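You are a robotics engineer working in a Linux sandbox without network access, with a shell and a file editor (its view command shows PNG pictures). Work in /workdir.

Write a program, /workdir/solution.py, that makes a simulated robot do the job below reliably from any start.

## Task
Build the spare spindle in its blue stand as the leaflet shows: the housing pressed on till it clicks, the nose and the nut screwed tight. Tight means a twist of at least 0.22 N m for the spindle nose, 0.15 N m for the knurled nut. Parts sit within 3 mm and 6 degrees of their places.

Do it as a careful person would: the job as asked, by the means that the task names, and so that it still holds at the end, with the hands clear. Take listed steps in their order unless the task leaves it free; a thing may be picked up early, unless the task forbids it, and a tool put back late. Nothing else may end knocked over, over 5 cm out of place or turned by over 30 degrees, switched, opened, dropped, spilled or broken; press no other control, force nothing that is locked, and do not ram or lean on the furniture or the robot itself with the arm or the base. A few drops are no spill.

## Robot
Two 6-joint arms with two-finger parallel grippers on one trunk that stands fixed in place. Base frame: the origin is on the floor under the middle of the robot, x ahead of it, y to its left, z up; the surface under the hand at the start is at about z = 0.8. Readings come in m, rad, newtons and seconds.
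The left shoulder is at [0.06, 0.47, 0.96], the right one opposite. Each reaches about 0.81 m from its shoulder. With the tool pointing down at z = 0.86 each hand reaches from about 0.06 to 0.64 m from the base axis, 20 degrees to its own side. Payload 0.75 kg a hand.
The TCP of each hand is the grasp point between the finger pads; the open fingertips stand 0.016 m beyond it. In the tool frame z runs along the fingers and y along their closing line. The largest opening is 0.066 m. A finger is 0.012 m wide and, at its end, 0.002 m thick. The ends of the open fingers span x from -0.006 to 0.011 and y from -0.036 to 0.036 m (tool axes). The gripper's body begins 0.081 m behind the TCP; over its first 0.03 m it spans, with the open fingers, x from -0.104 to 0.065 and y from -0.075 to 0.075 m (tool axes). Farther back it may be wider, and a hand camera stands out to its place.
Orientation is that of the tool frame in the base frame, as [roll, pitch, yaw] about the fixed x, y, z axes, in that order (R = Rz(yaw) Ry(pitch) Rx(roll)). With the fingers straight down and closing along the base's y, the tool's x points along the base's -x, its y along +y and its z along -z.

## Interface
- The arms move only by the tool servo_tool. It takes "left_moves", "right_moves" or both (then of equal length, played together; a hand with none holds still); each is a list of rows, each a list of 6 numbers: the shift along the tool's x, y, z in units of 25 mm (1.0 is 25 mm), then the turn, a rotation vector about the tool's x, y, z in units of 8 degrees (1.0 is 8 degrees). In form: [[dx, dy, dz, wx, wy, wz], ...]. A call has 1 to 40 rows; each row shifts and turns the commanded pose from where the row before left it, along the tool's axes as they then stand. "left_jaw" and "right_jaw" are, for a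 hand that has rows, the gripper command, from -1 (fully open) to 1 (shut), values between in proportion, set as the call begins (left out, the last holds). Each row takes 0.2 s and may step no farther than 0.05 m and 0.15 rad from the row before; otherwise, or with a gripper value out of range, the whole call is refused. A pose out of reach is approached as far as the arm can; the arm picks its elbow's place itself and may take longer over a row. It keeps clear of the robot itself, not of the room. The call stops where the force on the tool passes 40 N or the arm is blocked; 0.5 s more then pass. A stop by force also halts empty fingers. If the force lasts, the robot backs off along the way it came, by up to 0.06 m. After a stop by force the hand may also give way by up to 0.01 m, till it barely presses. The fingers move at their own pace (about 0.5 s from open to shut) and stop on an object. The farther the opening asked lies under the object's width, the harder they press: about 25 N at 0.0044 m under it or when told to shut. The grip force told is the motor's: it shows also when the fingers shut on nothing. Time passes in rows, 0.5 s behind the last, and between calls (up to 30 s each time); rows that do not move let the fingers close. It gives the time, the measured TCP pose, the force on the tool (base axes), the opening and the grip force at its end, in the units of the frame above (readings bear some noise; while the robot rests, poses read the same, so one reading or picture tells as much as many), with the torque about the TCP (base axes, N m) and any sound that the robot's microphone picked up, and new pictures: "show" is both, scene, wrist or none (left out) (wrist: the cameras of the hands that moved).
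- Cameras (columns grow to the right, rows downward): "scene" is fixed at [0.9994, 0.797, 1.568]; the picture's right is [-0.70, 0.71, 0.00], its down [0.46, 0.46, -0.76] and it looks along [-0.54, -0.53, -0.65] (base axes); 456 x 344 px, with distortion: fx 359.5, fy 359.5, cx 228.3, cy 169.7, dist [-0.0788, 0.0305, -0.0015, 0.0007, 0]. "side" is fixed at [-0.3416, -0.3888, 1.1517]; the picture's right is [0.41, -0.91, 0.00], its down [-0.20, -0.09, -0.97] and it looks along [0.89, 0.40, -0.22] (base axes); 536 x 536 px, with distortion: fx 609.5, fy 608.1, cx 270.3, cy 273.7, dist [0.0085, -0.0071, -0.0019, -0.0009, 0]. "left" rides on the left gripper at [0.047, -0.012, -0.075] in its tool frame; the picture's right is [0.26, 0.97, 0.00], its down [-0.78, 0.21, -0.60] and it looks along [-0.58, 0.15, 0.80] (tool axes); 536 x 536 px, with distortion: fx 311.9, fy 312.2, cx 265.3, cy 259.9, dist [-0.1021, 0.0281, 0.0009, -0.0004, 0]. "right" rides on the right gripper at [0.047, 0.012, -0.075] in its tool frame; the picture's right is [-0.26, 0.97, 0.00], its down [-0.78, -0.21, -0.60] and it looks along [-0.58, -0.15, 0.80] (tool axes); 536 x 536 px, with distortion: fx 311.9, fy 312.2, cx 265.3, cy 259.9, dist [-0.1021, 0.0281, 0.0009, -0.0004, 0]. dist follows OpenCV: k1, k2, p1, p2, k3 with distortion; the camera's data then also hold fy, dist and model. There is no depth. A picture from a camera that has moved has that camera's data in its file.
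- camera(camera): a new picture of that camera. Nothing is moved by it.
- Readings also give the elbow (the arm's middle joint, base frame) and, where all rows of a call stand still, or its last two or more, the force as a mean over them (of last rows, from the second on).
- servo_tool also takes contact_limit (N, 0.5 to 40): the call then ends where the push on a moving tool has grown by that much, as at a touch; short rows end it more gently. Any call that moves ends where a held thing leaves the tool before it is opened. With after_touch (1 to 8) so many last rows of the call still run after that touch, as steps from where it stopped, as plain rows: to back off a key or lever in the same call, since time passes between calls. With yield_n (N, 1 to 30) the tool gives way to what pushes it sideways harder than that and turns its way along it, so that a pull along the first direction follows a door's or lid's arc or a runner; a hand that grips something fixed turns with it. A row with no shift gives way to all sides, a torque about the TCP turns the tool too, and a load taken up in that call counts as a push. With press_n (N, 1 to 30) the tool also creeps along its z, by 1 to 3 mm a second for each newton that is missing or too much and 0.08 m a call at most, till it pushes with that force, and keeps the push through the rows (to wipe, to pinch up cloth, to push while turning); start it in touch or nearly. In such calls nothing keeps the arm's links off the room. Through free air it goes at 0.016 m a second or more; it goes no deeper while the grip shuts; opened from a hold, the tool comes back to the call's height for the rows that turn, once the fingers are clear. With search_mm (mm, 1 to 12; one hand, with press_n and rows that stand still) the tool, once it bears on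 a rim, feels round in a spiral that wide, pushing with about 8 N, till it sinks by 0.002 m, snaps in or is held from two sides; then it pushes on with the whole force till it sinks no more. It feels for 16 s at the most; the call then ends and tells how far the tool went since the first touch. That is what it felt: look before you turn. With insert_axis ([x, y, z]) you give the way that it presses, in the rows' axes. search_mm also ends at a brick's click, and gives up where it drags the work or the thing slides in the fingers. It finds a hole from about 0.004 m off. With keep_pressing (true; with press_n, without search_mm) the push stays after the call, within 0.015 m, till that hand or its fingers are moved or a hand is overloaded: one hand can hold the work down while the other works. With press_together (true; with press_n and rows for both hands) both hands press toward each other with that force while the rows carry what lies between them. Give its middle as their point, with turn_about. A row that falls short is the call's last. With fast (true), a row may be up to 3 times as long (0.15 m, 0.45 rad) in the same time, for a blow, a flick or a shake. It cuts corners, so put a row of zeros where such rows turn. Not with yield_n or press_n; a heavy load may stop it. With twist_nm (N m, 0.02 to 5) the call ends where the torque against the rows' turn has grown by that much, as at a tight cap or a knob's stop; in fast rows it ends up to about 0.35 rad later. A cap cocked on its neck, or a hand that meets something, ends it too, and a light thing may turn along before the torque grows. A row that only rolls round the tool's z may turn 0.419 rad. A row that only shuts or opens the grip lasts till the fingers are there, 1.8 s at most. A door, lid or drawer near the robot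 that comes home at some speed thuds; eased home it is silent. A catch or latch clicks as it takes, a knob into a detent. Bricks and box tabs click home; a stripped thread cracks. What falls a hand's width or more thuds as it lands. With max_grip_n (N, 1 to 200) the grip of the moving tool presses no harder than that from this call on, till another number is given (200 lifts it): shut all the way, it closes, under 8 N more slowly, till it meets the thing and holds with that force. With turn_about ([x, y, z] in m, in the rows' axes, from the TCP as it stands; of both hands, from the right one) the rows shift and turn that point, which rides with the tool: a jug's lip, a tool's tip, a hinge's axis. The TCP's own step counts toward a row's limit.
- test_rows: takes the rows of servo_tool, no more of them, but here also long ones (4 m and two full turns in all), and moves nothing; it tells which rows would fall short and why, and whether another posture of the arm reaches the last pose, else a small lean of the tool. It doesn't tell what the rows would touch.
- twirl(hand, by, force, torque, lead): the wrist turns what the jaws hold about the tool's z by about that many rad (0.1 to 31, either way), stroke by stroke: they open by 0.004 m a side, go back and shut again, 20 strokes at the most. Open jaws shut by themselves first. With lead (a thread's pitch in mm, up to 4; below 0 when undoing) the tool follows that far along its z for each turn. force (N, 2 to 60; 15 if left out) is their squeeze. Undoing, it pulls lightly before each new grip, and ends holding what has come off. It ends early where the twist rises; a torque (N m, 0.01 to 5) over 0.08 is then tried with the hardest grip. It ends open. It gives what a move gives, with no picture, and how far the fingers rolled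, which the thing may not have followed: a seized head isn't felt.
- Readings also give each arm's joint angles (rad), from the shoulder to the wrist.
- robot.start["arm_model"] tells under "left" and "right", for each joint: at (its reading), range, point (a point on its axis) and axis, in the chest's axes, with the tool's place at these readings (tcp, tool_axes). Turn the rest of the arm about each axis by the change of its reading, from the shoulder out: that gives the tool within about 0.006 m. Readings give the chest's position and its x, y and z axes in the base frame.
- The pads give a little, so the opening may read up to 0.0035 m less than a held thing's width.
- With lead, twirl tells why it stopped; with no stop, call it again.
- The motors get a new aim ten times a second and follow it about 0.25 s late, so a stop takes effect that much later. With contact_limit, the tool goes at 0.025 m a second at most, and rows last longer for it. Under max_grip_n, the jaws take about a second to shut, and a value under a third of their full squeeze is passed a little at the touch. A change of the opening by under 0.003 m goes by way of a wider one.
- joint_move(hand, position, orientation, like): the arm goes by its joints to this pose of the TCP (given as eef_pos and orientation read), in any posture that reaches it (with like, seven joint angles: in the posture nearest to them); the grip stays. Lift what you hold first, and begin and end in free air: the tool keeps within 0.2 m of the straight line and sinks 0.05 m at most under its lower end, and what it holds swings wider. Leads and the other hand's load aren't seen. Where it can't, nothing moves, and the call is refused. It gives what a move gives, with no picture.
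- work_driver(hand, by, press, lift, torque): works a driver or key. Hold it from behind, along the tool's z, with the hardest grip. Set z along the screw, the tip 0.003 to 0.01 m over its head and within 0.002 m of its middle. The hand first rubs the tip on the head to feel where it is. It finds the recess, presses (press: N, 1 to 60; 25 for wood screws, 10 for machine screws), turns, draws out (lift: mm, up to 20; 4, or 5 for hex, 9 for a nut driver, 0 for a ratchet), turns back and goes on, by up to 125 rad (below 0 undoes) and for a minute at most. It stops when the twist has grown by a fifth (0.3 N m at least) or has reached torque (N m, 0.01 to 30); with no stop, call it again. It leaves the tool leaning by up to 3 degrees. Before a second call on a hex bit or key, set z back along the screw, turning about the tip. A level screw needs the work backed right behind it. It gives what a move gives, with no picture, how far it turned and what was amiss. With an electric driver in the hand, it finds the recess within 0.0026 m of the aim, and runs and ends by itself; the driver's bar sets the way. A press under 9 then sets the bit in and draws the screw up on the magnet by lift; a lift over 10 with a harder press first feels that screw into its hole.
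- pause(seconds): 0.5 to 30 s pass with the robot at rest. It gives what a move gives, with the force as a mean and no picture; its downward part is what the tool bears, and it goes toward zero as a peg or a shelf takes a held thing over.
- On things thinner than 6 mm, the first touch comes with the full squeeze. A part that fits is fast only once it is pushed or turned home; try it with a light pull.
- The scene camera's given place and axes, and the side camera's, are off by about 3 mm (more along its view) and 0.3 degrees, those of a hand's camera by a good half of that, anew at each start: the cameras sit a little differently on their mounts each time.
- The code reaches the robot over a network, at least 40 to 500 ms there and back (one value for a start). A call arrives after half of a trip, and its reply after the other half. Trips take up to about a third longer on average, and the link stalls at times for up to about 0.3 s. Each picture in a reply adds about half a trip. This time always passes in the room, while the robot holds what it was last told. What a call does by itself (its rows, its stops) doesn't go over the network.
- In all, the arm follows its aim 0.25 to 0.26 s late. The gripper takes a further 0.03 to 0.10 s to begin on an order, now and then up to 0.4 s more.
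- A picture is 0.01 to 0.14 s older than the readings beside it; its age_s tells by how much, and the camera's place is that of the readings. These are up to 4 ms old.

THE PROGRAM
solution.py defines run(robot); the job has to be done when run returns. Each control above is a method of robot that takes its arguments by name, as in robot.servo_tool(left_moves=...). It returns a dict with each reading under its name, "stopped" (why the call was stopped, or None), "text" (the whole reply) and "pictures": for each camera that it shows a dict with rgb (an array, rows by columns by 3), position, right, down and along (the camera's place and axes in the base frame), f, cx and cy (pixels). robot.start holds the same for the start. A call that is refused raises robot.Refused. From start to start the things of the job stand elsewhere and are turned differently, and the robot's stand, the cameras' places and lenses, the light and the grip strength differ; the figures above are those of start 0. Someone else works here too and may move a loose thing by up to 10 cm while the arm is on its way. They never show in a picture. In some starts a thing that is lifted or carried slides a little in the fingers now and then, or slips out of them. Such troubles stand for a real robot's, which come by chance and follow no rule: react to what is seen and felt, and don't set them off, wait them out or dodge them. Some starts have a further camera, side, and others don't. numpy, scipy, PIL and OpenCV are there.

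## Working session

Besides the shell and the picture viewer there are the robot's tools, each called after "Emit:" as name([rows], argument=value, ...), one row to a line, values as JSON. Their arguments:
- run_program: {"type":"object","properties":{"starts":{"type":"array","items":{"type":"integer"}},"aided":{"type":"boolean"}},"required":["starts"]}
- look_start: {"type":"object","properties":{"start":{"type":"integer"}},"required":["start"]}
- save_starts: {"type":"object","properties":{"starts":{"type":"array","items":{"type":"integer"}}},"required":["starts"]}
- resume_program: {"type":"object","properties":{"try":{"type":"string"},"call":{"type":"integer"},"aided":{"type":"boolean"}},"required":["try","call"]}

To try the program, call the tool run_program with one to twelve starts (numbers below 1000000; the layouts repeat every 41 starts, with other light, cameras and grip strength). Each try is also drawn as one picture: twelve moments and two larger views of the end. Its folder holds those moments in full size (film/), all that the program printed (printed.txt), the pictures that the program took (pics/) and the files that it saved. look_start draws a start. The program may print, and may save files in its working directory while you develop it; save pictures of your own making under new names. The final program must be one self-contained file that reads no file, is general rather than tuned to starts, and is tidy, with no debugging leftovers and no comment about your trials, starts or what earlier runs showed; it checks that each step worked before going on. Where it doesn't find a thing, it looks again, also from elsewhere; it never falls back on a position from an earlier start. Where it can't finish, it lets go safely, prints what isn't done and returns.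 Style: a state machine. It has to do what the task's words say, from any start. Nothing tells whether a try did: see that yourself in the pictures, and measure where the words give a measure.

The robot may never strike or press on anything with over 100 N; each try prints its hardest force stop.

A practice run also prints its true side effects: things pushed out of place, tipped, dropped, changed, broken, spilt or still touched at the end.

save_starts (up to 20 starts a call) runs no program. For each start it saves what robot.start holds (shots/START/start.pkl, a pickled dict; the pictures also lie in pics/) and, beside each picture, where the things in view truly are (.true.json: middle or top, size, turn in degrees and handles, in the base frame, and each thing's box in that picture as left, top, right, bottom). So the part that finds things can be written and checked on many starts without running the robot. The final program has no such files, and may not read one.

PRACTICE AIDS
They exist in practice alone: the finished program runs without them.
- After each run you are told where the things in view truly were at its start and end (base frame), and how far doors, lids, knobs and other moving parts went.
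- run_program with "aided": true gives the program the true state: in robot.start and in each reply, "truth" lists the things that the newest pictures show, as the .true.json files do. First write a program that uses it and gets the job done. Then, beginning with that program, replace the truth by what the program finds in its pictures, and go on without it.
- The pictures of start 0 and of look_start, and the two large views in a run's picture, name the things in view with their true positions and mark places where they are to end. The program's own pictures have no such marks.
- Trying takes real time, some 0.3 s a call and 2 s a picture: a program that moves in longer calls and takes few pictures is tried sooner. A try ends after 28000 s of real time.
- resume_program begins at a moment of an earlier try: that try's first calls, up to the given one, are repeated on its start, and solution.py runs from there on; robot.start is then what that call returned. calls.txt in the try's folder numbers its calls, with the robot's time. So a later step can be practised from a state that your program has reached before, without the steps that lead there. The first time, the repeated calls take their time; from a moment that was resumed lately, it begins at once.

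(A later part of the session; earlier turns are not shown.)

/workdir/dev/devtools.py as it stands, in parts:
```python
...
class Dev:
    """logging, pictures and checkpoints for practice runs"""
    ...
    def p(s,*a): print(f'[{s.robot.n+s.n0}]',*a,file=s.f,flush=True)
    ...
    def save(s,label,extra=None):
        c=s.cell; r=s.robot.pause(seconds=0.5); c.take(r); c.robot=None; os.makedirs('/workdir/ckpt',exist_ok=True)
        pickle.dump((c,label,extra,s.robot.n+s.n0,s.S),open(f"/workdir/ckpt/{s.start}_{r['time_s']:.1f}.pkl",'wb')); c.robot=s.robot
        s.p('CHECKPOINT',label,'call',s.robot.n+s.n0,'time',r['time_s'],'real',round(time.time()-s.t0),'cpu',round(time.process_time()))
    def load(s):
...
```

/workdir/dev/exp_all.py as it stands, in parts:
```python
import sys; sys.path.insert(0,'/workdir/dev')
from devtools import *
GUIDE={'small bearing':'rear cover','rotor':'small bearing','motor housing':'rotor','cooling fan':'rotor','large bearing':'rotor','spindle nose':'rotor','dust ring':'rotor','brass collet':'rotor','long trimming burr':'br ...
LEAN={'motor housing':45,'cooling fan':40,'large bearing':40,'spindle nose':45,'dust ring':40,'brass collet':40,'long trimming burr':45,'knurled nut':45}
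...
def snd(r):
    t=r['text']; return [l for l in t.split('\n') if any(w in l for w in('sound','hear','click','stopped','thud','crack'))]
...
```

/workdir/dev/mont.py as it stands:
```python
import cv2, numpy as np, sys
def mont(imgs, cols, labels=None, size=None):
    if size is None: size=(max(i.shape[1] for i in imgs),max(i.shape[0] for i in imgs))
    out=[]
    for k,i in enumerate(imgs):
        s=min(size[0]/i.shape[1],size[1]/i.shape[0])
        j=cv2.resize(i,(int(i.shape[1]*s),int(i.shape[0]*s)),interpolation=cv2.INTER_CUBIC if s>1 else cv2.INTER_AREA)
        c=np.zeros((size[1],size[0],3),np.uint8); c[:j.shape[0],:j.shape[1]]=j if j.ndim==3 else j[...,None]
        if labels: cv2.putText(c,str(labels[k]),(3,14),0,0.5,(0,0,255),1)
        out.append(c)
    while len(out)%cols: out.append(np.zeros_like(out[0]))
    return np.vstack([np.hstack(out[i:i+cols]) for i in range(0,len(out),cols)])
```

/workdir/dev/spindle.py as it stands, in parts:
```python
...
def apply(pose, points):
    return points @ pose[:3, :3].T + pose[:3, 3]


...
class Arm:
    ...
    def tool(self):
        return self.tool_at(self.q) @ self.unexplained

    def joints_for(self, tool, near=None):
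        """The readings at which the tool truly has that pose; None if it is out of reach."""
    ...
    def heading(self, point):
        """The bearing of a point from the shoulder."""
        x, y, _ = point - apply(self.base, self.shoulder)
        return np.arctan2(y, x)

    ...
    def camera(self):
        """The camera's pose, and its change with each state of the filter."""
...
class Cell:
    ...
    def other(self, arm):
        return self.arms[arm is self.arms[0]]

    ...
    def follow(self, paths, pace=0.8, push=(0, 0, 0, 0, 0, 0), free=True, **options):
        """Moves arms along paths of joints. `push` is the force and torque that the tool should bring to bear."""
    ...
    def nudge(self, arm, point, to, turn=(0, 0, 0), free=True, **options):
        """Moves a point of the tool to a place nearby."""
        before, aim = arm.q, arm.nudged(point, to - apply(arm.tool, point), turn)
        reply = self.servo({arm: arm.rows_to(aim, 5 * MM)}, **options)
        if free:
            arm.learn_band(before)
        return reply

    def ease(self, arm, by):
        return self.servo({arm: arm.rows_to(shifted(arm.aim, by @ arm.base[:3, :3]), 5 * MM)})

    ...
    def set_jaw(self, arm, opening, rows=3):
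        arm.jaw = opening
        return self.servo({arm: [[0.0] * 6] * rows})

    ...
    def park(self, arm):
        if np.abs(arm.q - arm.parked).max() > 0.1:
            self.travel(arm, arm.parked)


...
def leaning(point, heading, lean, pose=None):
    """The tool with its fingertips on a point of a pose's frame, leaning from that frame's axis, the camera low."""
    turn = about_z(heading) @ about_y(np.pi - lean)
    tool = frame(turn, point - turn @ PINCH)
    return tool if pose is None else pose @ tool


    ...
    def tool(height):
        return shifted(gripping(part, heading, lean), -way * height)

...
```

```bash
cd /workdir/runs/024_start7; cat notes.txt | grep -v "hand\|gripped\|step" | sed 's/  */ /g;s/lag.*//' | cut -c1-200; ls my
```

```text
[228] large bearing right 0.43 lean 25
[233] #1 examine large bearing [ -1.53 -122.09 -1.41] tilt [-1. -1.5] stand:106/0.81 bearing:297/0.66
[236] #2 examine large bearing [ -1.39 -122.09 -1.17] tilt [-0.3 -0.1] stand:81/0.84 bearing:366/0.68
[241] #3 examine large bearing [ 2.57 -123.43 44.84] tilt [-1. 0.7] stand:70/0.82 bearing:303/0.72
[241] lifted right open 30.5 pinch [ 2.69 -122.6 51.7 ] F [ 0.3 -0.1 -3.7] grip pt [ 0.14 -0.29 -1.34] lean 26.6 side 1.0
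[242] TRUTH large bearing [ 2. -124. 45.5] tilt 0 yaw -151.0 [45. 59.]
[243] CHECKPOINT holding large bearing call 243 time 444.5 real 35 cpu 8
[246] placing 0.0 way [-0.15 0.39 -1. ] q [ 0.93 0.43 1.11 -0.04 1.19 0.02]
[247] #4 align large bearing [ 3.42 -9.69 205.42] tilt [ 0.6 -0. ] stand:36/0.66 bearing:303/0.70 rotor:91/0.72 stand:20/0.66 bearing:112/0.62 rotor:89/0.68 | rotor [-0.43 -0.14 28.77] [0.05 0.23]
[248] glide 14 [-0.74 0.83 1.43] [ 0.11 -0.48] 
[249] glide 7.5 [-0.12 0.13 -2.1 ] [ 0.12 -0.48] 
[250] #5 align2 large bearing [ 0.72 -2.81 190. ] tilt [ 0.2 -0.4] stand:43/0.66 bearing:303/0.71 rotor:60/0.60 stand:18/0.64 bearing:111/0.69 rotor:68/0.71 | rotor [-0.19 -0.28 28.77] [0.04 0.2 ]
[250] glide 7.5 [-0.31 -0.15 -2.5 ] [ 0.18 -0.37] 
[251] glide 3.5 [ 0.14 -0.47 -0.45] [ 0.32 -0.19] 
[252] glide 1.5 [-0.59 -0.44 1.83] [ 0.33 -0.19] 
[253] glide 0.3 [0.25 0.45 0.09] [ 0.09 -0.5 ] 
[254] sink [ 0.09 -0.22] 182.1 [ 0.23 -0.32] owed 0.0 F [1.5 1.7 1.4] 
[255] sink [-0.48 -0.66] 177.8 [ 0.33 -0.19] owed 0.0 F [1.3 1.2 1.5] 
[256] sink [-0.38 0.19] 168.4 [ 0.05 -0.47] owed 0.0 F [0. 0.1 2.3] 
[257] sink [ 0.02 -0.64] 159.0 [ 0.04 -0.46] owed 0.0 F [-0.8 0.9 0.6] 
[258] sink [-0.84 -0.88] 148.4 [ 0.16 -0.4 ] owed 0.0 F [ 0.2 -0.5 1.5] 
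[259] sink [-0.23 0.35] 137.9 [ 0.08 -0.33] owed 0.0 F [ 0.3 -0.6 1. ] 
[260] sink [-0.28 0.07] 131.6 [ 0.08 -0.48] owed 0.0 F [ 0.2 -0.1 2.1] 
[261] sink [0.19 0.02] 128.5 [ 0. -0.41] owed 0.0 F [-0.6 0.6 1.4] 
[262] sink [0.36 0.15] 127.2 [-0.03 -0.53] owed 0.0 F [0.7 1. 3.3] 
[263] sink [0.91 0.59] 127.1 [-0.11 -0.7 ] owed 1.9 F [-0.1 -0.2 5.5] 
[264] sink [1.57 1.77] 127.1 [-0.46 -1.07] owed 3.9 F [ 1.4 0.7 10.1] 
[265] sink [1.42 1.92] 127.2 [-0.42 -0.87] owed 6.1 F [-2.2 -5.3 3.3] 
[266] sink [2.03 2.61] 127.2 [-0.6 -1.25] owed 8.0 F [ 0.4 -0.1 14.1] 
[267] #6 down large bearing [ 1.35 2.28 126.77] tilt [0.9 1.1] stand:84/0.74 bearing:146/0.68 stand:15/0.66 bearing:64/0.66
[269] []
[271] #7 left large bearing [ 0.15 0.42 126.55] tilt [-0.1 0.7] stand:183/0.78 bearing:153/0.75 rotor:94/0.79 stand:16/0.64 bearing:124/0.71 rotor:78/0.73 | rotor [ 0.03 0.23 28.68] [0.04 0.11]
[272] TRUTH large bearing [ 0. 0. 126.5] tilt 0 yaw -150.0 [127. 140.]
[272] TRUTH rotor [ 0. 0. 29.] tilt 0 yaw -170.0 [ 29. 185.]
[273] CHECKPOINT large bearing call 273 time 489.5 real 106 cpu 12
[273] spindle nose right 0.36 lean 25
[277] #8 examine spindle nose [ 65.05 -125.36 1.3 ] tilt [-0.1 0.2] stand:57/0.80 nose:331/0.69
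[280] #9 examine spindle nose [ 65.3 -125.01 0.74] tilt [-0.5 0.2] nose:441/0.68
[285] #10 examine spindle nose [ 67.14 -127.48 43.8 ] tilt [-0.4 0.4] stand:33/0.86 nose:390/0.68
[285] lifted right open 54.4 pinch [ 66.64 -127.53 54.69] F [ 0.8 0.2 -3.2] grip pt [-0.42 -0.18 0.08] lean 24.7 side 0.3
[286] TRUTH spindle nose [ 67. -128. 44.] tilt 0 yaw -90.0 [44. 80.]
[287] CHECKPOINT holding spindle nose call 287 time 516.4 real 136 cpu 16
[290] placing 0.0 way [-0.14 0.41 -1. ] q [ 0.92 0.45 1.03 -0.04 1.27 0.02]
[291] #11 align spindle nose [ 5.58 -10.74 210.91] tilt [ 0.4 -0.2] stand:42/0.64 nose:389/0.68 rotor:38/0.72 stand:21/0.68 nose:171/0.69 rotor:78/0.74 | rotor [ 0.62 -0.27 28.91] [-0.43 0.51]
[292] glide 14 [ 0.57 -0.11 0.04] [ 0.31 -0.26] 
[293] glide 7.5 [ 0.29 -0.07 0.51] [ 0.15 -0.33] 
[294] #12 align2 spindle nose [ 0.67 -1.75 192.24] tilt [ 0.1 -0.4] stand:42/0.60 nose:389/0.68 rotor:19/0.55 stand:19/0.68 nose:168/0.75 rotor:39/0.83 | rotor [ 0.73 -0.31 28.91] [-0.4 0.46]
[294] glide 7.5 [ 0.01 0.37 -0.26] [ 0.06 -0.37] 
[295] glide 3.5 [-0.92 0.13 -0.08] [ 0.08 -0.37] 
[296] glide 1.5 [ 0.22 0.24 -1.32] [ 0.03 -0.26] 
[297] glide 0.3 [ 0.27 -0.55 -0.39] [0.25 0.01] 
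[298] sink [-0.25 0.17] 182.9 [ 0.18 -0.08] owed 0.0 F [0.5 0.6 0.8] 
[299] sink [-0.13 0.02] 180.0 [0.17 0.08] owed 0.0 F [0.7 1.3 0.6] 
[300] sink [-0.61 0.09] 170.9 [ 0.09 -0.01] owed 0.0 F [0.5 1.8 1.2] 
[301] sink [0.04 0.46] 161.9 [-0.01 -0.15] owed 0.0 F [0.8 0.4 1.4] 
[302] sink [-0.03 0.01] 152.2 [-0.08 -0.23] owed 0.0 F [0.2 0.8 0.3] 
[303] sink [1.78 0.45] 143.2 [-0.38 -0.94] owed 0.0 F [1.1 0.6 9.5] 
[304] sink [ 1.49 -0.74] 134.7 [-0.11 -1.21] owed 0.0 F [ 1.7 -0.8 8.3] 
[305] sink [ 1.8 -0.48] 128.1 [-0.31 -1.69] owed 0.0 F [ 1.4 -2.3 11.9] 
[306] sink [0.12 0.13] 114.1 [-0.61 -0.8 ] owed 0.0 F [ 1.3 0.4 10.3] 
[307] sink [0.8 0.87] 114.0 [-0.89 -1.23] owed 5.3 F [-1.1 -0.5 15.2] 
[308] sink [0.97 1. ] 114.0 [-1.04 -1.34] owed 7.3 F [ 0. -0.8 15.3] 
[309] sink [1.48 1.47] 114.0 [-1.22 -1.56] owed 9.3 F [-1.3 -0.2 16.7] 
[310] CHECKPOINT on spindle nose call 310 time 549.6 real 184 cpu 18
[311] #13 on spindle nose [ 0.7 0.74 113.67] tilt [0.3 0.3] stand:118/0.73 nose:308/0.66 stand:27/0.69 nose:122/0.68
[312] TRUTH spindle nose [ 1. 1. 114.] tilt 0 yaw -80.0 [113. 150.]
001_examine.jpg
002_examine.jpg
003_examine.jpg
004_align.jpg
005_align2.jpg
006_down.jpg
007_left.jpg
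008_examine.jpg
009_examine.jpg
010_examine.jpg
011_align.jpg
012_align2.jpg
013_on.jpg
```

```bash
cd /workdir; cat > dev/exp_screw.py <<'E'
import sys; sys.path.insert(0,'/workdir/dev')
from exp_all import *
def yaws(d,names,cam):
    T={t['name']:t for t in d.robot.camera(camera=cam).get('truth',[])}
    d.p('TRUTH',' | '.join(f"{n.split()[-1]} {(np.array(T[n]['centre'])-d.S-d.cell.parts[n].shape.middle)*1e3} t{T[n]['tilt']} y{T[n]['yaw']}" for n in names if n in T))
def arc(arm,part,lean,h0,h1,z0,z1,centre):
    n=1+int(abs(h1-h0)/(10*DEG)); path=[arm.q]
    for s in np.arange(1,n+1)/n:
        path.append(arm.joints_for(leaning(np.r_[centre[:2],z0+(z1-z0)*s+part.grip],h0+(h1-h0)*s,lean),path[-1]))
    return path[1:]
def heading_of(tool): return np.arctan2(-tool[0,1],tool[1,1])
def test(robot):
    d=Dev(robot); st=d.load(); c=d.cell; arm=[a for a in c.arms if a.held][0]; part=arm.held; o=c.other(arm)
    names=['spindle nose','motor housing','rear cover','rotor']
    c.ease(arm,UP*5*MM); h=heading_of(arm.tool); mid=arm.heading(UP*0); lean=25*DEG; d.p('heading',h/DEG,mid/DEG); z=0.114
    def rep(w): d.p(w,round(heading_of(arm.tool)/DEG,1),'pinch',apply(arm.tool,PINCH)*1e3,'F',arm.force,'T',arm.torque,'lag',(arm.lag()*1e3).round(0),round(arm.opening*1e3,1),*snd(d.robot.last))
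    yaws(d,names,o.side); rep('start'); held=part; arm.held=None
    for k in range(4):
        for h1 in np.arange(h-25*DEG,mid-55*DEG,-25*DEG):
            c.follow({arm:arc(arm,part,lean,h,h1,z,z,np.zeros(3))},pace=0.4,push=(0,0,-3,0,0,0),free=False); h=h1; rep('turn')
        yaws(d,names,o.side)
        z=apply(arm.tool,PINCH)[2]-part.grip
        c.follow({arm:[arm.q]},free=False); c.set_jaw(arm,0.066); rep('open')
        h1=mid+50*DEG; c.follow({arm:arc(arm,part,lean,h,h1,z,z,np.zeros(3))},pace=0.6); h=h1; rep('back')
        c.nudge(arm,PINCH,UP*(z+part.grip)); c.set_jaw(arm,0); rep('shut')
        yaws(d,names,o.side)
E
cat > solution.py <<'E'
import sys; sys.path.insert(0,'/workdir/dev')
from exp_screw import *
def run(robot): test(robot)
E
```

```text
(no output)
```

Emit:
resume_program(try="024_start7", call=310, aided=true)

```text
start 7: the program ran to its end; ended at 673 s after 47 calls; force stops 0; side effects: sp nose is still touched; picture: runs/025_start7/film.png
truly, at the start (base frame, m): rear cover middle [0.283, 0.266, 0.823], turned 98.0 degrees; small bearing middle [0.376, 0.225, 0.816], turned -14.0 degrees; rotor middle [0.475, 0.215, 0.89], turned -90.0 degrees; cooling fan middle [0.273, 0.09, 0.815], turned -75.0 degrees; large bearing middle [0.393, -0.133, 0.816], turned -151.0 degrees; dust ring middle [0.314, -0.127, 0.814], turned -127.0 degrees; brass collet middle [0.412, -0.181, 0.819], turned 104.0 degrees; long trimming burr middle [0.485, -0.23, 0.835], turned -90.0 degrees; motor housing middle [0.448, 0.094, 0.847], turned 39.0 degrees; spindle nose middle [0.46, -0.135, 0.828], turned -90.0 degrees; knurled nut middle [0.448, -0.282, 0.821], turned 179.0 degrees; spindle build stand middle [0.395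, -0.01, 0.826], turned -90.0 degrees; spindle kit board middle [0.4, -0.01, 0.82], turned -90.0 degrees; toggle clamp lever middle [0.629, -0.097, 0.917], turned to -0.0 degrees (shut 0.0, open 62.0); carbon offcut middle [0.715, -0.279, 0.911], turned -90.0 degrees; toggle clamp arm middle [0.768, -0.097, 0.916], turned to 0.0 degrees (shut -1.0, open 100.0)
truly, at the end (base frame, m): rear cover middle [0.396, -0.011, 0.848], turned -32.0 degrees; rotor middle [0.396, -0.011, 0.917], turned -173.0 degrees; cooling fan middle [0.396, -0.011, 0.932], turned -108.0 degrees; large bearing middle [0.396, -0.011, 0.943], turned 155.0 degrees; dust ring middle [0.314, -0.128, 0.814], turned -127.0 degrees; brass collet middle [0.412, -0.182, 0.819], turned 104.0 degrees; long trimming burr middle [0.485, -0.231, 0.835], turned -90.0 degrees; motor housing middle [0.396, -0.011, 0.893], turned -46.0 degrees; spindle nose middle [0.396, -0.011, 0.942], turned -30.0 degrees; knurled nut middle [0.448, -0.283, 0.821], turned 179.0 degrees; spindle build stand middle [0.395, -0.011, 0.826], turned -90.0 degrees; spindle kit board middle [0.4, -0.011, 0.82], turned -90.0 degrees; toggle clamp lever middle [0.629, -0.097, 0.917], turned to -0.0 degrees (shut 0.0, open 62.0); black router burr middle [0.69, 0.181, 0.85], turned 0.0 degrees; collet nut middle [0.69, 0.208, 0.85], turned 0.0 degrees; toggle clamp arm middle [0.768, -0.097, 0.916], turned to 0.0 degrees (shut -1.0, open 100.0)
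truly, parts that move: toggle clamp lever turns from 0 (shut) to 62 (open) degrees: -0 at the start, -0 to -0 on the way, -0 at the end; toggle clamp arm turns from -1 (shut) to 100 (open) degrees: 0 at the start, 0 to 0 on the way, 0 at the end
resuming /workdir/ckpt/7_549.6.pkl 549.2 on spindle nose
```

```bash
cd /workdir/runs/025_start7; cat notes.txt | sed 's/  */ /g' | cut -c1-200
```

```text
[311] heading 48.3927457600234 53.935613842581745
[312] TRUTH nose [ 1. 0. 114.] t0 y-80.0 | housing [ 1. 0. 43.5] t0 y21.0 | cover [ 1. 0. 25.] t0 y-31.0 | rotor [ 1. 0. 29.] t0 y-169.0
[312] start 48.4 pinch [ 0.22 0.39 124.39] F [-2.1 -1.7 6.3] T [ 0.13 -0.21 0. ] lag [-3. -3. -1. 2. 10. -7.] 54.1
[313] turn 22.8 pinch [ 1.5 -6.24 124.19] F [ -7.7 -25.4 3.9] T [3.59 0.1 1.67] lag [ 19. -1. -8. -15. -2. 12.] 54.2
[314] TRUTH nose [ 1. -7. 115.] t3 y-103.0 | housing [ 1. -4. 45.5] t3 y20.0 | cover [ 1. -1. 26.] t3 y-31.0 | rotor [ 1. -5. 30.] t3 y-170.0
[316] open 23.8 pinch [ 0.92 -7.38 124.71] F [ -8.6 -18.9 1.3] T [ 2. -0.42 1.15] lag [ 5. -14. 0. -8. -17. 23.] 65.7
[318] back 103.9 pinch [ -1.5 -0.52 119.77] F [-4.3 -4.7 -0.4] T [ 0.08 -0.08 -0.04] lag [ -4. -21. -5. 4. -4. -8.] 65.7
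[320] shut 104.1 pinch [ -0.43 -0.1 124.61] F [-6.6 -4.5 0.7] T [ 0.04 -0.08 -0.01] lag [ -4. -19. -6. 1. -5. -5.] 54.5
[321] TRUTH nose [ 1. -1. 114.] t0 y-100.0 | housing [ 1. -1. 44.5] t0 y23.0 | cover [ 0. -1. 25.] t0 y-30.0 | rotor [ 0. 0. 29.] t0 y-168.0
[322] turn 79.4 pinch [ -1.58 -0.82 124.61] F [5. 5.7 3.3] T [0.06 0.28 0.1 ] lag [ -1. -52. 5. -7. -5. -3.] 54.5
[323] turn 54.4 pinch [ -1.53 -1.2 124.59] F [5.3 6.6 2.2] T [-0.02 0.19 0.06] lag [ 2. -48. -2. -5. 4. 4.] 54.5
[324] turn 28.9 pinch [ 1.71 -4.91 124.01] F [ -6.3 -21.3 1.7] T [3.17 0.22 1.41] lag [ 17. -5. -11. -18. -0. 17.] 54.5
[325] turn 4.7 pinch [ -1.53 -4.83 123.43] F [-12.6 -26. 1.2] T [ 2.89 -1.04 1.63] lag [ 13. -3. -16. -9. -6. 29.] 54.5
[326] TRUTH nose [ -1. -5. 114.] t2 y161.0 | housing [ 0. -3. 44.5] t2 y21.0 | cover [ 0. -1. 26.] t2 y-31.0 | rotor [-1. -4. 30.] t2 y-170.0
[328] open 5.4 pinch [ -1.27 -5.47 122.74] F [ -7.3 -17.3 2.8] T [ 2.04 -0.85 1.22] lag [ 5. -18. -10. -6. -6. 11.] 65.9
[330] back 104.1 pinch [ 0.44 0.36 123.6 ] F [-4.5 -3.9 -0.9] T [-0.03 -0.04 -0.02] lag [ -4. -21. -3. 5. -6. -6.] 65.9
[332] shut 104.2 pinch [ -1.01 -1.15 120.85] F [2.5 2.8 1. ] T [-0.06 0.07 0.01] lag [ -2. -34. -3. 0. -1. 0.] 54.3
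[333] TRUTH nose [ 0. -1. 113.] t0 y165.0 | housing [ 0. -1. 43.5] t0 y23.0 | cover [ 0. -1. 25.] t0 y-31.0 | rotor [ 0. -1. 29.] t0 y-169.0
[334] turn 79.4 pinch [ -1.48 -1.09 120.94] F [3. 4.2 0.4] T [-0.01 0.29 0.08] lag [ -1. -59. 0. -5. -7. -1.] 54.3
[335] turn 54.3 pinch [ -1.25 -0.97 120.79] F [ 6.1 5.5 -1.6] T [0.04 0.14 0.02] lag [ 3. -61. 3. -8. -9. 5.] 54.3
[336] turn 29.1 pinch [ -0.08 -4.86 120.65] F [ -5.1 -17.3 -1.3] T [ 2.71 -0.02 1.24] lag [ 13. -7. -22. -13. 5. 16.] 54.0
[337] turn 5.2 pinch [ -3.42 -3.45 120.47] F [-10.9 -25.5 0.2] T [ 2.98 -1.2 1.62] lag [ 12. -6. -22. -16. 1. 35.] 53.7
[338] TRUTH nose [ -2. -4. 114.] t2 y64.0 | housing [-1. -2. 44.5] t2 y7.0 | cover [ 0. -1. 25.] t0 y-32.0 | rotor [-1. -3. 29.] t2 y-171.0
[340] open 5.7 pinch [ -3.59 -4.22 120.05] F [ -8.1 -18.1 1.4] T [ 2.01 -0.86 1.17] lag [ 4. -22. -7. -6. -8. 12.] 66.0
[342] back 103.8 pinch [ 1.32 1.13 122.69] F [-5.1 -4.1 -1.6] T [ 0.04 -0.08 -0.01] lag [ -4. -19. -8. 4. 3. -6.] 66.0
[344] shut 103.9 pinch [ -1.99 0.71 119.6 ] F [4.2 3.6 2.2] T [ 0.07 -0.04 0.06] lag [ 0. -36. -5. -0. 4. 2.] 54.3
[345] TRUTH nose [ -1. -2. 114.] t0 y65.0 | housing [ 0. -1. 44.5] t0 y7.0 | cover [ 0. -1. 25.] t0 y-32.0 | rotor [ 0. -1. 29.] t0 y-171.0
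[346] turn 79.3 pinch [ -1.41 -0.91 119.23] F [3.5 5.5 0.2] T [-0.06 0.18 0.07] lag [ -3. -56. -0. -1. -3. -4.] 54.3
[347] turn 54.3 pinch [ -0.53 -0.58 119.42] F [4.6 5.7 0.1] T [-0.14 0.13 0.04] lag [ 2. -58. 3. -6. -2. 7.] 54.3
[348] turn 29.5 pinch [ -0.59 -3.22 119.3 ] F [ -6.6 -17.4 1. ] T [ 2.36 -0.08 1.26] lag [ 10. -10. -9. -13. -0. 26.] 54.3
[349] turn 5.6 pinch [ -3.76 -3.37 119.2 ] F [-11.6 -25.8 0.2] T [ 2.72 -1.09 1.66] lag [ 8. -3. -19. -10. 1. 45.] 54.2
[350] TRUTH nose [ -6. -4. 114.] t4 y-31.0 | housing [-3. -3. 45.5] t4 y-46.0 | cover [ 0. -1. 26.] t1 y-32.0 | rotor [-4. -3. 30.] t4 y-172.0
[352] open 6.7 pinch [ -3.74 -4.59 119.49] F [ -8.7 -18.9 1.4] T [ 1.94 -0.78 1.17] lag [ 4. -20. -7. -7. -8. 27.] 66.0
[354] back 104.2 pinch [ -0.32 -0.07 120.04] F [-5.2 -3.5 -0.5] T [ 0.02 -0.1 -0.01] lag [ -3. -16. -15. -2. 5. 5.] 66.0
[356] shut 104.4 pinch [ 0.15 0.71 118.73] F [-5.6 -4.8 -0.3] T [ 0.05 0.05 -0.03] lag [ -3. -20. -9. -3. 1. 6.] 54.6
[357] TRUTH nose [ 1. -1. 114.] t1 y-30.0 | housing [ 1. -1. 45.5] t1 y-46.0 | cover [ 1. -1. 25.] t0 y-32.0 | rotor [ 1. -1. 29.] t0 y-173.0
```

View /workdir/runs/025_start7/film.png

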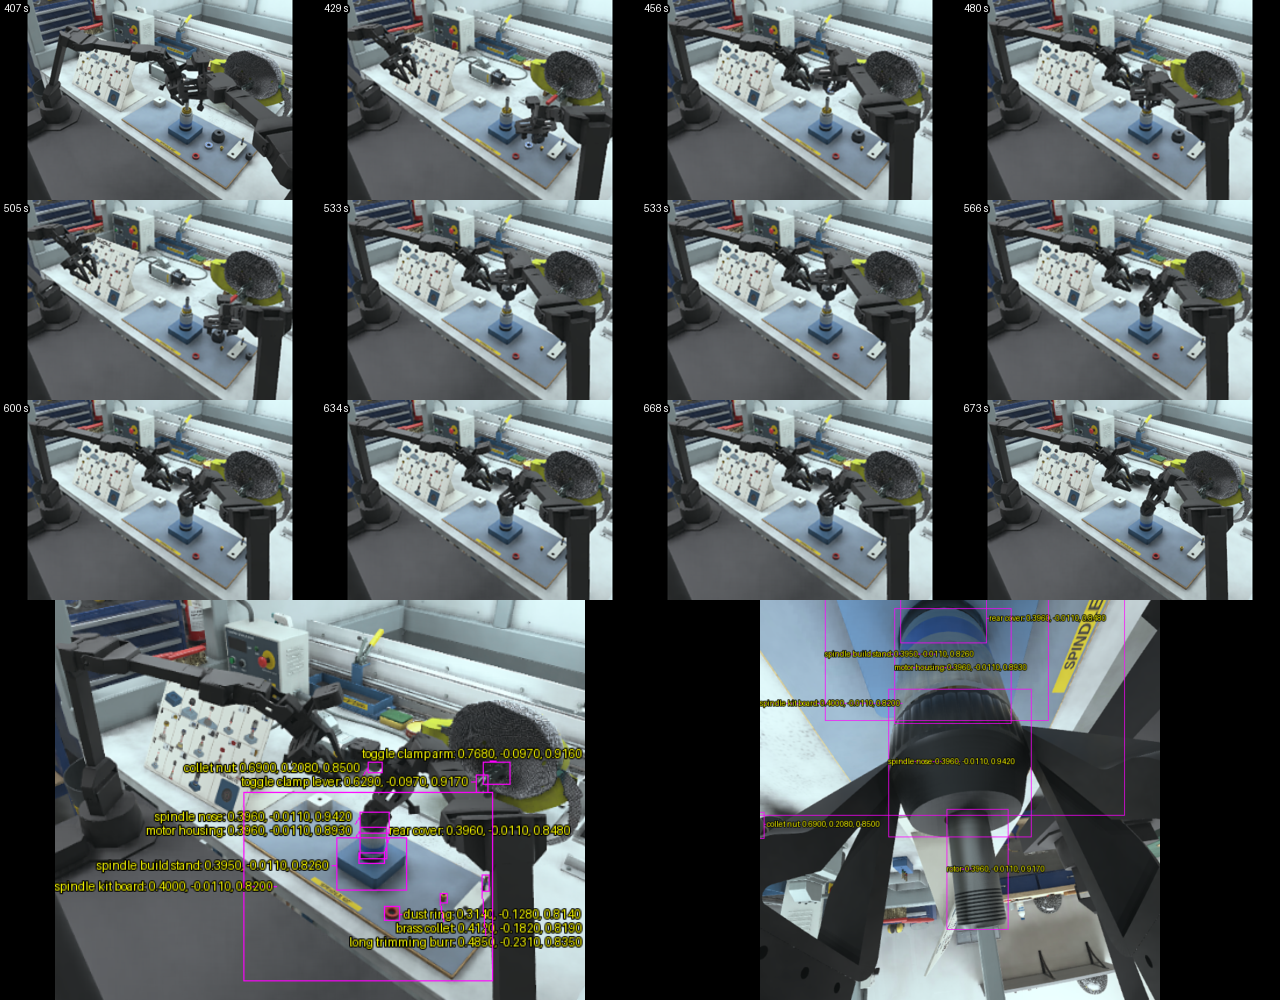

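```bash
cd /workdir; ls v runs/025_start7 runs/025_start7/pics | head -80; cat dev/show.py dev/t19.py dev/logw.py
```

```text
runs/025_start7:
calls.txt
film
film.png
fits.pkl
log.pkl
my
notes.txt
pics
printed.txt
solution.py

runs/025_start7/pics:
361_left.json
361_left.png
363_left.json
363_left.png
371_left.json
371_left.png
376_left.json
376_left.png
384_left.json
384_left.png
389_left.json
389_left.png
397_left.json
397_left.png
402_left.json
402_left.png
410_left.json
410_left.png

v:
a.png
a0.png
a1.png
a2.png
b.png
import sys,glob,cv2; sys.path.insert(0,'/workdir/dev')
from mont import mont
import numpy as np
d=glob.glob('/workdir/runs/'+sys.argv[1]+'*')[0]; ims=[];lab=[]
for k in sys.argv[2:]:
    f=glob.glob(f'{d}/my/{int(k):03d}_*')[0]; im=cv2.imread(f)
    for j in range(im.shape[1]//im.shape[0]): ims.append(im[:,j*im.shape[0]:(j+1)*im.shape[0]]); lab.append(f.split('/')[-1])
cv2.imwrite('/workdir/v/a.png',mont(ims,min(3,len(ims)),lab))
from devtools import *
def getview(s,c):
    r=pickle.load(open(f'shots/{s}/start.pkl','rb')); S=np.r_[start_truth(s)['spindle build stand']['centre'][:2],0.81]
    p=r['pictures'][c]; return View(p,shifted(camera_pose(p),-S))
def ortho(v,o,ex,ey,xr,yr,s):
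    X,Y=np.meshgrid(np.arange(xr[0],xr[1],1/s),np.arange(yr[1],yr[0],-1/s))
    W=np.array(o)*MM+(X[...,None]*np.array(ex)+Y[...,None]*np.array(ey))*MM; u=v.project(W).astype(np.float32)
    im=cv2.remap(v.rgb,u[...,0],u[...,1],cv2.INTER_LINEAR)[...,::-1].copy()
    for x in range(xr[0],xr[1],50):
        for y in range(yr[0],yr[1],50): cv2.circle(im,(int((x-xr[0])*s),int((yr[1]-y)*s)),2,(0,0,255) if x==0 or y==0 else (0,255,0) if x%100==0 and y%100==0 else (0,120,0),-1)
    return im
if __name__=='__main__':
  ims=[];lab=[]
  for z in (280,320):
    for s,c in ((0,'scene'),(10,'scene'),(5,'scene'),(24,'scene'),(4,'side'),(15,'scene')):
        ims.append(ortho(getview(s,c),(0,0,z),(1,0,0),(0,1,0),(-250,350),(-750,-200),0.5)); lab.append(f'{s} z{z}')
  cv2.imwrite('v/a.png',mont(ims,6,lab))
"""Development wrapper: logs every call and reply."""
import pickle, cv2, numpy as np, time, os
class Log:
    def __init__(s, robot, path='log.pkl'):
        s._r=robot; s.Refused=robot.Refused; s.start=robot.start; s.n=0; s._f=open(path,'wb'); s.tag=''
        s._put('start',{},robot.start,0)
    def _put(s,name,kw,r,dt):
        q=dict(r)
        if 'pictures' in q and q['pictures']:
            q['pictures']={c:{**p,'rgb':cv2.imencode('.png',np.ascontiguousarray(p['rgb']))[1]} for c,p in q['pictures'].items()}
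        pickle.dump(dict(n=s.n,name=name,kw=kw,r=q,dt=dt,tag=s.tag),s._f); s._f.flush()
    def __getattr__(s,name):
        f=getattr(s._r,name)
        def g(**kw):
            t=time.time(); s.n+=1
            try: r=f(**kw)
            except s.Refused as e:
                s._put(name,kw,{'refused':str(e)},time.time()-t); raise
            s._put(name,kw,r,time.time()-t); s.last=r; return r
        return g
def load(path,decode=True):
    out=[]
    with open(path,'rb') as f:
        while True:
            try: e=pickle.load(f)
            except EOFError: break
            if decode:
                for p in (e['r'].get('pictures') or {}).values(): p['rgb']=cv2.imdecode(p['rgb'],1)
            if out and e['name']=='camera': e['r']={**{k:x for k,x in out[-1]['r'].items() if k!='pictures'},**e['r']}
            out.append(e)
    return out
```

```bash
cd /workdir; python - <<'E'
import sys; sys.path.insert(0,'dev')
from devtools import *
ims=[]
for k in ('361','384','410'):
    im=cv2.imread(f'runs/025_start7/pics/{k}_left.png'); im=((im/255.)**0.6*255).astype(np.uint8)
    ims.append(cv2.resize(cv2.rotate(im[20:260,170:330],cv2.ROTATE_180),None,fx=3,fy=3,interpolation=cv2.INTER_CUBIC))
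cv2.imwrite('v/a.png',np.hstack(ims))
E
```

```text
(no output)
```

View /workdir/v/a.png

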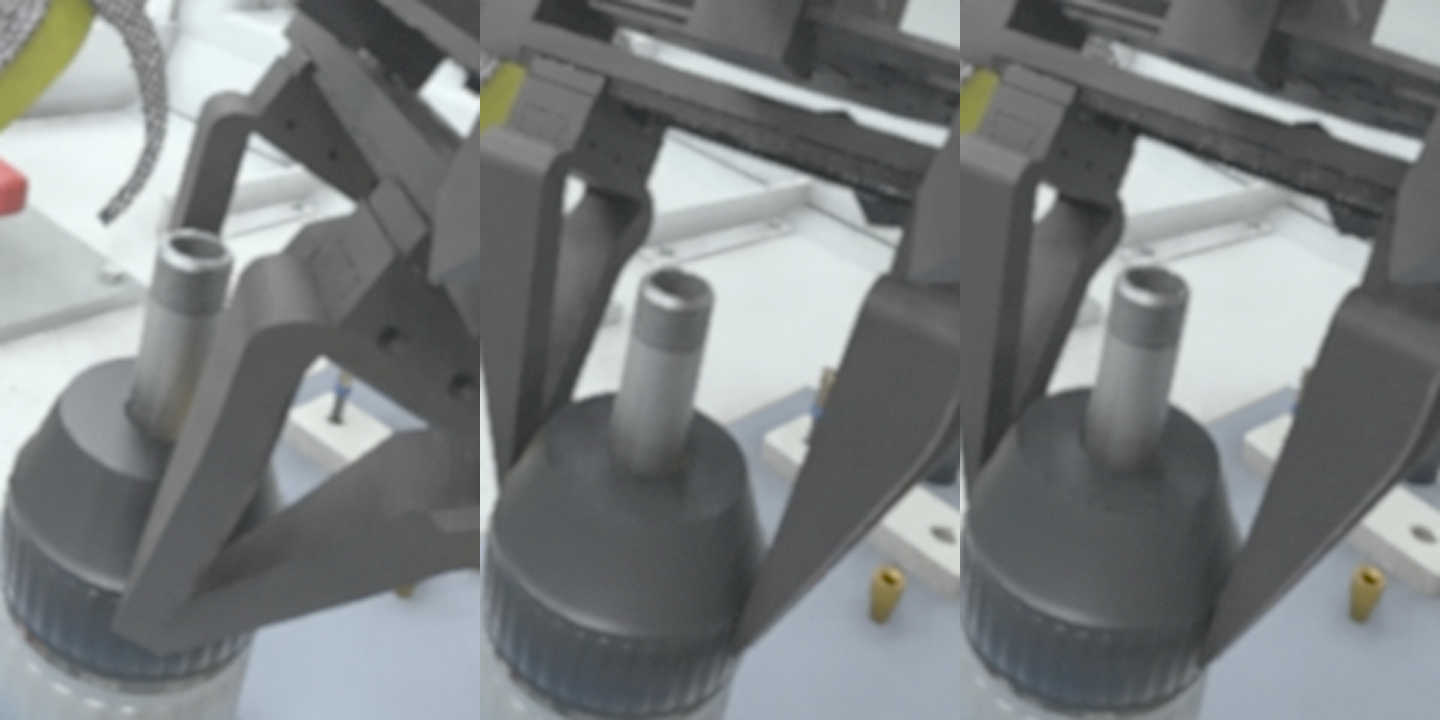

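```bash
cd /workdir; cat >> dev/exp_screw.py <<'E'
def test2(robot):
    d=Dev(robot); st=d.load(); c=d.cell; arm=[a for a in c.arms if a.held][0]; part=arm.held; o=c.other(arm)
    names=['spindle nose','motor housing','rear cover','rotor']
    c.ease(arm,UP*5*MM); h=heading_of(arm.tool); mid=arm.heading(UP*0); lean=25*DEG; z=0.114
    c.park(o)
    def rep(w): d.p(w,round(heading_of(arm.tool)/DEG,1),'pinch',apply(arm.tool,PINCH)*1e3,'F',arm.force,'T',arm.torque,'lag',(arm.lag()*1e3).round(0),round(arm.opening*1e3,1),*snd(d.robot.last))
    rep('start'); arm.held=None
    for k in range(9):
        h1=mid-55*DEG
        c.follow({arm:arc(arm,part,lean,h,h1,z,z,np.zeros(3))},pace=0.5,push=(0,0,-6,0,0,0),free=False); h=h1; rep('turn')
        c.follow({arm:[arm.q]},free=False); c.set_jaw(arm,0.066)
        yaws(d,names,'scene')
        h1=mid+55*DEG; c.follow({arm:arc(arm,part,lean,h,h1,z,z,np.zeros(3))},pace=0.8); h=h1
        c.nudge(arm,PINCH,UP*(z+part.grip)); c.set_jaw(arm,0); rep('shut'); z=apply(arm.tool,PINCH)[2]-part.grip
        z=min(z,0.114)
        if k in (3,6): d.save('screwing')
E
sed -i 's/test(robot)/test2(robot)/' solution.py
```

```text
(no output)
```

Emit:
resume_program(try="024_start7", call=310, aided=true)

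```text
start 7: the program ran to its end; ended at 833 s after 84 calls; force stops 0; side effects: sp nose is still touched; picture: runs/026_start7/film.png
truly, at the start (base frame, m): rear cover middle [0.283, 0.266, 0.823], turned 98.0 degrees; small bearing middle [0.376, 0.225, 0.816], turned -14.0 degrees; rotor middle [0.475, 0.215, 0.89], turned -90.0 degrees; cooling fan middle [0.273, 0.09, 0.815], turned -75.0 degrees; large bearing middle [0.393, -0.133, 0.816], turned -151.0 degrees; dust ring middle [0.314, -0.127, 0.814], turned -127.0 degrees; brass collet middle [0.412, -0.181, 0.819], turned 104.0 degrees; long trimming burr middle [0.485, -0.23, 0.835], turned -90.0 degrees; motor housing middle [0.448, 0.094, 0.847], turned 39.0 degrees; spindle nose middle [0.46, -0.135, 0.828], turned -90.0 degrees; knurled nut middle [0.448, -0.282, 0.821], turned 179.0 degrees; spindle build stand middle [0.395, -0.01, 0.826], turned -90.0 degrees; spindle kit board middle [0.4, -0.01, 0.82], turned -90.0 degrees; toggle clamp lever middle [0.629, -0.097, 0.917], turned to -0.0 degrees (shut 0.0, open 62.0); carbon offcut middle [0.715, -0.279, 0.911], turned -90.0 degrees; toggle clamp arm middle [0.768, -0.097, 0.916], turned to 0.0 degrees (shut -1.0, open 100.0)
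truly, at the end (base frame, m): rear cover middle [0.395, -0.011, 0.848], turned -39.0 degrees; rotor middle [0.396, -0.011, 0.917], turned -179.0 degrees; dust ring middle [0.314, -0.127, 0.814], turned -127.0 degrees; brass collet middle [0.412, -0.181, 0.819], turned 104.0 degrees; long trimming burr middle [0.485, -0.23, 0.835], turned -90.0 degrees; motor housing middle [0.396, -0.011, 0.892], turned 1.0 degrees; spindle nose middle [0.396, -0.011, 0.938], turned 56.0 degrees; knurled nut middle [0.448, -0.282, 0.821], turned 179.0 degrees; spindle build stand middle [0.395, -0.011, 0.826], turned -90.0 degrees; spindle kit board middle [0.4, -0.01, 0.82], turned -90.0 degrees; toggle clamp lever middle [0.629, -0.097, 0.917], turned to -0.0 degrees (shut 0.0, open 62.0); black router burr middle [0.69, 0.181, 0.85], turned 0.0 degrees; collet nut middle [0.69, 0.208, 0.85], turned 0.0 degrees; toggle clamp arm middle [0.768, -0.097, 0.916], turned to 0.0 degrees (shut -1.0, open 100.0); spindle leaflet middle [0.39, 0.535, 0.933], turned -87.0 degrees; carbon offcut middle [0.715, -0.279, 0.911], turned -90.0 degrees
truly, parts that move: toggle clamp lever turns from 0 (shut) to 62 (open) degrees: -0 at the start, -0 to -0 on the way, -0 at the end; toggle clamp arm turns from -1 (shut) to 100 (open) degrees: 0 at the start, 0 to 0 on the way, 0 at the end
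resuming /workdir/ckpt/7_549.6.pkl 549.2 on spindle nose
```

```bash
cd /workdir/runs/026_start7; cat notes.txt | sed 's/  */ /g' | cut -c1-200
```

```text
[312] start 48.4 pinch [ 0.2 0.37 124.37] F [-1.1 -2.2 7.4] T [ 0.09 -0.21 0. ] lag [-3. -4. 1. 3. 7. -6.] 53.9
[313] turn -1.5 pinch [ -1.6 -0.62 123.86] F [ 1.2 -5.2 7.4] T [ 0.27 -0.07 0.1 ] lag [12. 1. 3. 8. 6. 5.] 53.8
[316] TRUTH nose [ 0. -1. 113.] t0 y-128.0 | housing [ 0. -1. 43.5] t0 y19.0 | cover [ 0. -1. 25.] t0 y-33.0 | rotor [ 0. -1. 29.] t0 y-171.0
[320] shut 109.2 pinch [ -0.52 0.1 124.18] F [-2.7 -3.1 2.8] T [-0.23 -0.06 -0.02] lag [ -4. -17. -10. 1. -3. -2.] 53.9
[322] turn -1.5 pinch [ 0.22 -0.93 123.58] F [-0.1 -7.2 8. ] T [-0.05 -0.05 0.05] lag [13. -4. 5. 10. -1. 10.] 53.9
[325] TRUTH nose [ 0. -1. 113.] t0 y122.0 | housing [ 0. -1. 43.5] t0 y16.0 | cover [ 0. -1. 25.] t0 y-33.0 | rotor [ 0. -1. 29.] t0 y-172.0
[329] shut 108.8 pinch [ -0.69 1.28 125.37] F [-4.2 -4.3 -0.3] T [ 0.22 -0.13 -0.05] lag [ 1. -25. -6. 4. -1. -0.] 53.5
[331] turn -1.4 pinch [ -0.95 -1.31 125.15] F [ 0.5 -6.1 7. ] T [ 0.02 -0.15 0.08] lag [15. -2. 2. 3. 4. 13.] 53.5
[334] TRUTH nose [ 0. -1. 114.] t0 y11.0 | housing [ 0. -1. 45.5] t0 y14.0 | cover [ 0. -1. 25.] t0 y-34.0 | rotor [ 0. -1. 29.] t0 y-173.0
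[338] shut 108.7 pinch [ -0.72 1.43 126.12] F [-1.1 -0.8 2.1] T [-0.1 -0.03 0.05] lag [ 2. -19. -7. 3. -1. -0.] 53.9
[340] turn -1.2 pinch [ -0.7 -1.61 124.6 ] F [ 1.6 -4.8 6.5] T [-0.01 -0.09 0.09] lag [14. 2. -7. 10. 10. 11.] 53.4
[343] TRUTH nose [ 0. -1. 112.] t0 y-101.0 | housing [ 0. -1. 43.5] t0 y12.0 | cover [ 0. -1. 25.] t0 y-34.0 | rotor [ 0. -1. 29.] t0 y-174.0
[347] shut 109.4 pinch [ -0.27 0.67 125.15] F [-4.2 -4.9 0.2] T [ 0.12 -0.23 -0.06] lag [ 3. -18. -7. 5. -5. 4.] 53.7
[348] CHECKPOINT screwing call 348 time 674.2 real 266 cpu 4
[350] turn -2.2 pinch [ 0.03 -1.27 124.22] F [-0.5 -7.5 6.5] T [ 0.08 -0.1 0.09] lag [ 17. -8. 13. 6. -10. 9.] 53.6
[353] TRUTH nose [ 0. -1. 112.] t0 y145.0 | housing [ 0. -1. 43.5] t0 y9.0 | cover [ 0. -1. 25.] t0 y-35.0 | rotor [ 0. -1. 29.] t0 y-175.0
[357] shut 108.8 pinch [ -0.99 0.31 123.89] F [ 1.3 -0.8 3.5] T [-0.11 -0.18 0.01] lag [ 4. -22. -6. 4. 2. 2.] 53.9
[359] turn -1.5 pinch [ -0.09 -1.64 123.18] F [ 1.4 -5.5 6.8] T [ 0.05 -0.05 0.09] lag [ 16. 5. -12. 11. 12. 9.] 53.8
[362] TRUTH nose [ 0. -1. 111.] t0 y33.0 | housing [ 0. -1. 43.5] t0 y8.0 | cover [ 0. -1. 25.] t0 y-36.0 | rotor [ 0. -1. 29.] t0 y-176.0
[366] shut 109.2 pinch [ -0.69 1.52 125.19] F [-0.8 -2.2 1.9] T [-0.04 -0.11 -0.02] lag [ 4. -18. -11. 1. 3. 2.] 53.8
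[368] turn -1.8 pinch [ 0.04 -1.47 124.34] F [ 1.6 -4.3 6.3] T [ 0.07 -0.07 0.09] lag [18. -3. 5. 6. -1. 13.] 53.7
[371] TRUTH nose [ -1. -1. 111.] t0 y-79.0 | housing [-1. -1. 43.5] t0 y6.0 | cover [ 0. -1. 25.] t0 y-37.0 | rotor [-1. -1. 29.] t0 y-177.0
[375] shut 109.1 pinch [ -0.28 1.28 125.46] F [-4.6 -5.2 0.6] T [-0.02 -0.14 -0.04] lag [ 6. -19. -4. 1. -6. 0.] 53.9
[376] CHECKPOINT screwing call 376 time 769.9 real 434 cpu 6
[378] turn -1.6 pinch [ -0.6 -1.63 124.67] F [ 1.6 -5.9 5.8] T [-0.05 -0.05 0.08] lag [16. 1. 1. 12. 2. 6.] 53.8
[381] TRUTH nose [ -1. -1. 110.] t0 y169.0 | housing [-1. -1. 43.5] t0 y4.0 | cover [-1. -1. 25.] t0 y-38.0 | rotor [-1. -1. 29.] t0 y-178.0
[385] shut 109.1 pinch [ -0.6 1.93 125.71] F [-2. -2.9 3.9] T [-0.05 0. -0.01] lag [ 5. -17. -2. 1. -7. -2.] 53.7
[387] turn -1.2 pinch [ 0.63 -1.26 124.69] F [ 0.5 -7.8 7.9] T [-0.18 0.02 0.13] lag [19. 3. -0. 11. 5. 18.] 53.6
[390] TRUTH nose [ -1. -1. 110.] t0 y57.0 | housing [-1. -1. 43.5] t0 y2.0 | cover [ 0. -1. 25.] t0 y-39.0 | rotor [-1. -1. 29.] t0 y-179.0
[394] shut 109.3 pinch [ -0.19 0.68 126.47] F [-3.4 -2.9 0.5] T [-0.05 -0.11 0.01] lag [ 1. -20. -2. 2. -6. -0.] 53.7
```

```bash
cd /workdir; tail -14 runs/026_start7/calls.txt | cut -c1-150; cat >> dev/exp_screw.py <<'E'
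def test3(robot):
    d=Dev(robot); st=d.load(); c=d.cell; arm=c.arms[1]; part=c.parts['spindle nose']; o=c.other(arm)
    names=['spindle nose','motor housing','rear cover','rotor']
    h=heading_of(arm.tool); mid=arm.heading(UP*0); lean=25*DEG; z=0.112
    def rep(w): d.p(w,round(heading_of(arm.tool)/DEG,1),'pinch',apply(arm.tool,PINCH)*1e3,'F',arm.force,'T',arm.torque,'lag',(arm.lag()*1e3).round(0),round(arm.opening*1e3,1),*snd(d.robot.last),d.robot.last['time_s'])
    for k in range(7):
        for h1 in (mid,mid-65*DEG):
            c.follow({arm:arc(arm,part,lean,h,h1,z,z,np.zeros(3))},pace=1.5,push=(0,0,-2,0,0,0),free=False); h=h1; rep('turn')
        c.follow({arm:[arm.q]},free=False); c.set_jaw(arm,0.066,1)
        yaws(d,names,'scene'); z=max(z-0.0007,0.108)
        h1=mid+65*DEG; c.follow({arm:arc(arm,part,lean,h,h1,z,z,np.zeros(3))},pace=2); h=h1; rep('back')
        c.set_jaw(arm,0,1); rep('shut')
        if k in (2,3,4,): d.save('screwing')
E
sed -i 's/test2(robot)/test3(robot)/' solution.py
```

```text
381 787.8 s camera
382 797.0 s servo_tool
383 799.5 s servo_tool
384 800.3 s servo_tool
385 801.7 s servo_tool
386 810.7 s servo_tool
387 817.3 s servo_tool
388 818.2 s servo_tool
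389 819.6 s servo_tool
390 819.7 s camera
391 828.8 s servo_tool
392 831.0 s servo_tool
393 831.9 s servo_tool
394 833.3 s servo_tool
```

Emit:
resume_program(try="026_start7", call=376, aided=true)

```text
start 7: the program ran to its end; ended at 936 s after 59 calls; force stops 0; side effects: sp nose is still touched; picture: runs/027_start7/film.png
truly, at the start (base frame, m): rear cover middle [0.283, 0.266, 0.823], turned 98.0 degrees; small bearing middle [0.376, 0.225, 0.816], turned -14.0 degrees; rotor middle [0.475, 0.215, 0.89], turned -90.0 degrees; cooling fan middle [0.273, 0.09, 0.815], turned -75.0 degrees; large bearing middle [0.393, -0.133, 0.816], turned -151.0 degrees; dust ring middle [0.314, -0.127, 0.814], turned -127.0 degrees; brass collet middle [0.412, -0.181, 0.819], turned 104.0 degrees; long trimming burr middle [0.485, -0.23, 0.835], turned -90.0 degrees; motor housing middle [0.448, 0.094, 0.847], turned 39.0 degrees; spindle nose middle [0.46, -0.135, 0.828], turned -90.0 degrees; knurled nut middle [0.448, -0.282, 0.821], turned 179.0 degrees; spindle build stand middle [0.395, -0.01, 0.826], turned -90.0 degrees; spindle kit board middle [0.4, -0.01, 0.82], turned -90.0 degrees; toggle clamp lever middle [0.629, -0.097, 0.917], turned to -0.0 degrees (shut 0.0, open 62.0); carbon offcut middle [0.715, -0.279, 0.911], turned -90.0 degrees; toggle clamp arm middle [0.768, -0.097, 0.916], turned to 0.0 degrees (shut -1.0, open 100.0)
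truly, at the end (base frame, m): rear cover middle [0.395, -0.01, 0.848], turned -98.0 degrees; rotor middle [0.395, -0.01, 0.917], turned 122.0 degrees; dust ring middle [0.314, -0.127, 0.814], turned -127.0 degrees; brass collet middle [0.412, -0.181, 0.819], turned 104.0 degrees; long trimming burr middle [0.485, -0.23, 0.835], turned -90.0 degrees; motor housing middle [0.395, -0.01, 0.892], turned -178.0 degrees; spindle nose middle [0.395, -0.01, 0.937], turned 100.0 degrees; knurled nut middle [0.448, -0.282, 0.821], turned 179.0 degrees; spindle build stand middle [0.395, -0.01, 0.826], turned -90.0 degrees; spindle kit board middle [0.4, -0.01, 0.82], turned -90.0 degrees; toggle clamp lever middle [0.629, -0.097, 0.917], turned to -0.0 degrees (shut 0.0, open 62.0); black router burr middle [0.69, 0.181, 0.85], turned 0.0 degrees; collet nut middle [0.69, 0.208, 0.85], turned 0.0 degrees; toggle clamp arm middle [0.768, -0.097, 0.916], turned to 0.0 degrees (shut -1.0, open 100.0); spindle leaflet middle [0.39, 0.535, 0.933], turned -87.0 degrees; carbon offcut middle [0.715, -0.279, 0.911], turned -90.0 degrees
truly, parts that move: toggle clamp lever turns from 0 (shut) to 62 (open) degrees: -0 at the start, -0 to -0 on the way, -0 at the end; toggle clamp arm turns from -1 (shut) to 100 (open) degrees: 0 at the start, 0 to 0 on the way, 0 at the end
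resuming /workdir/ckpt/7_769.9.pkl 769.2 screwing
```

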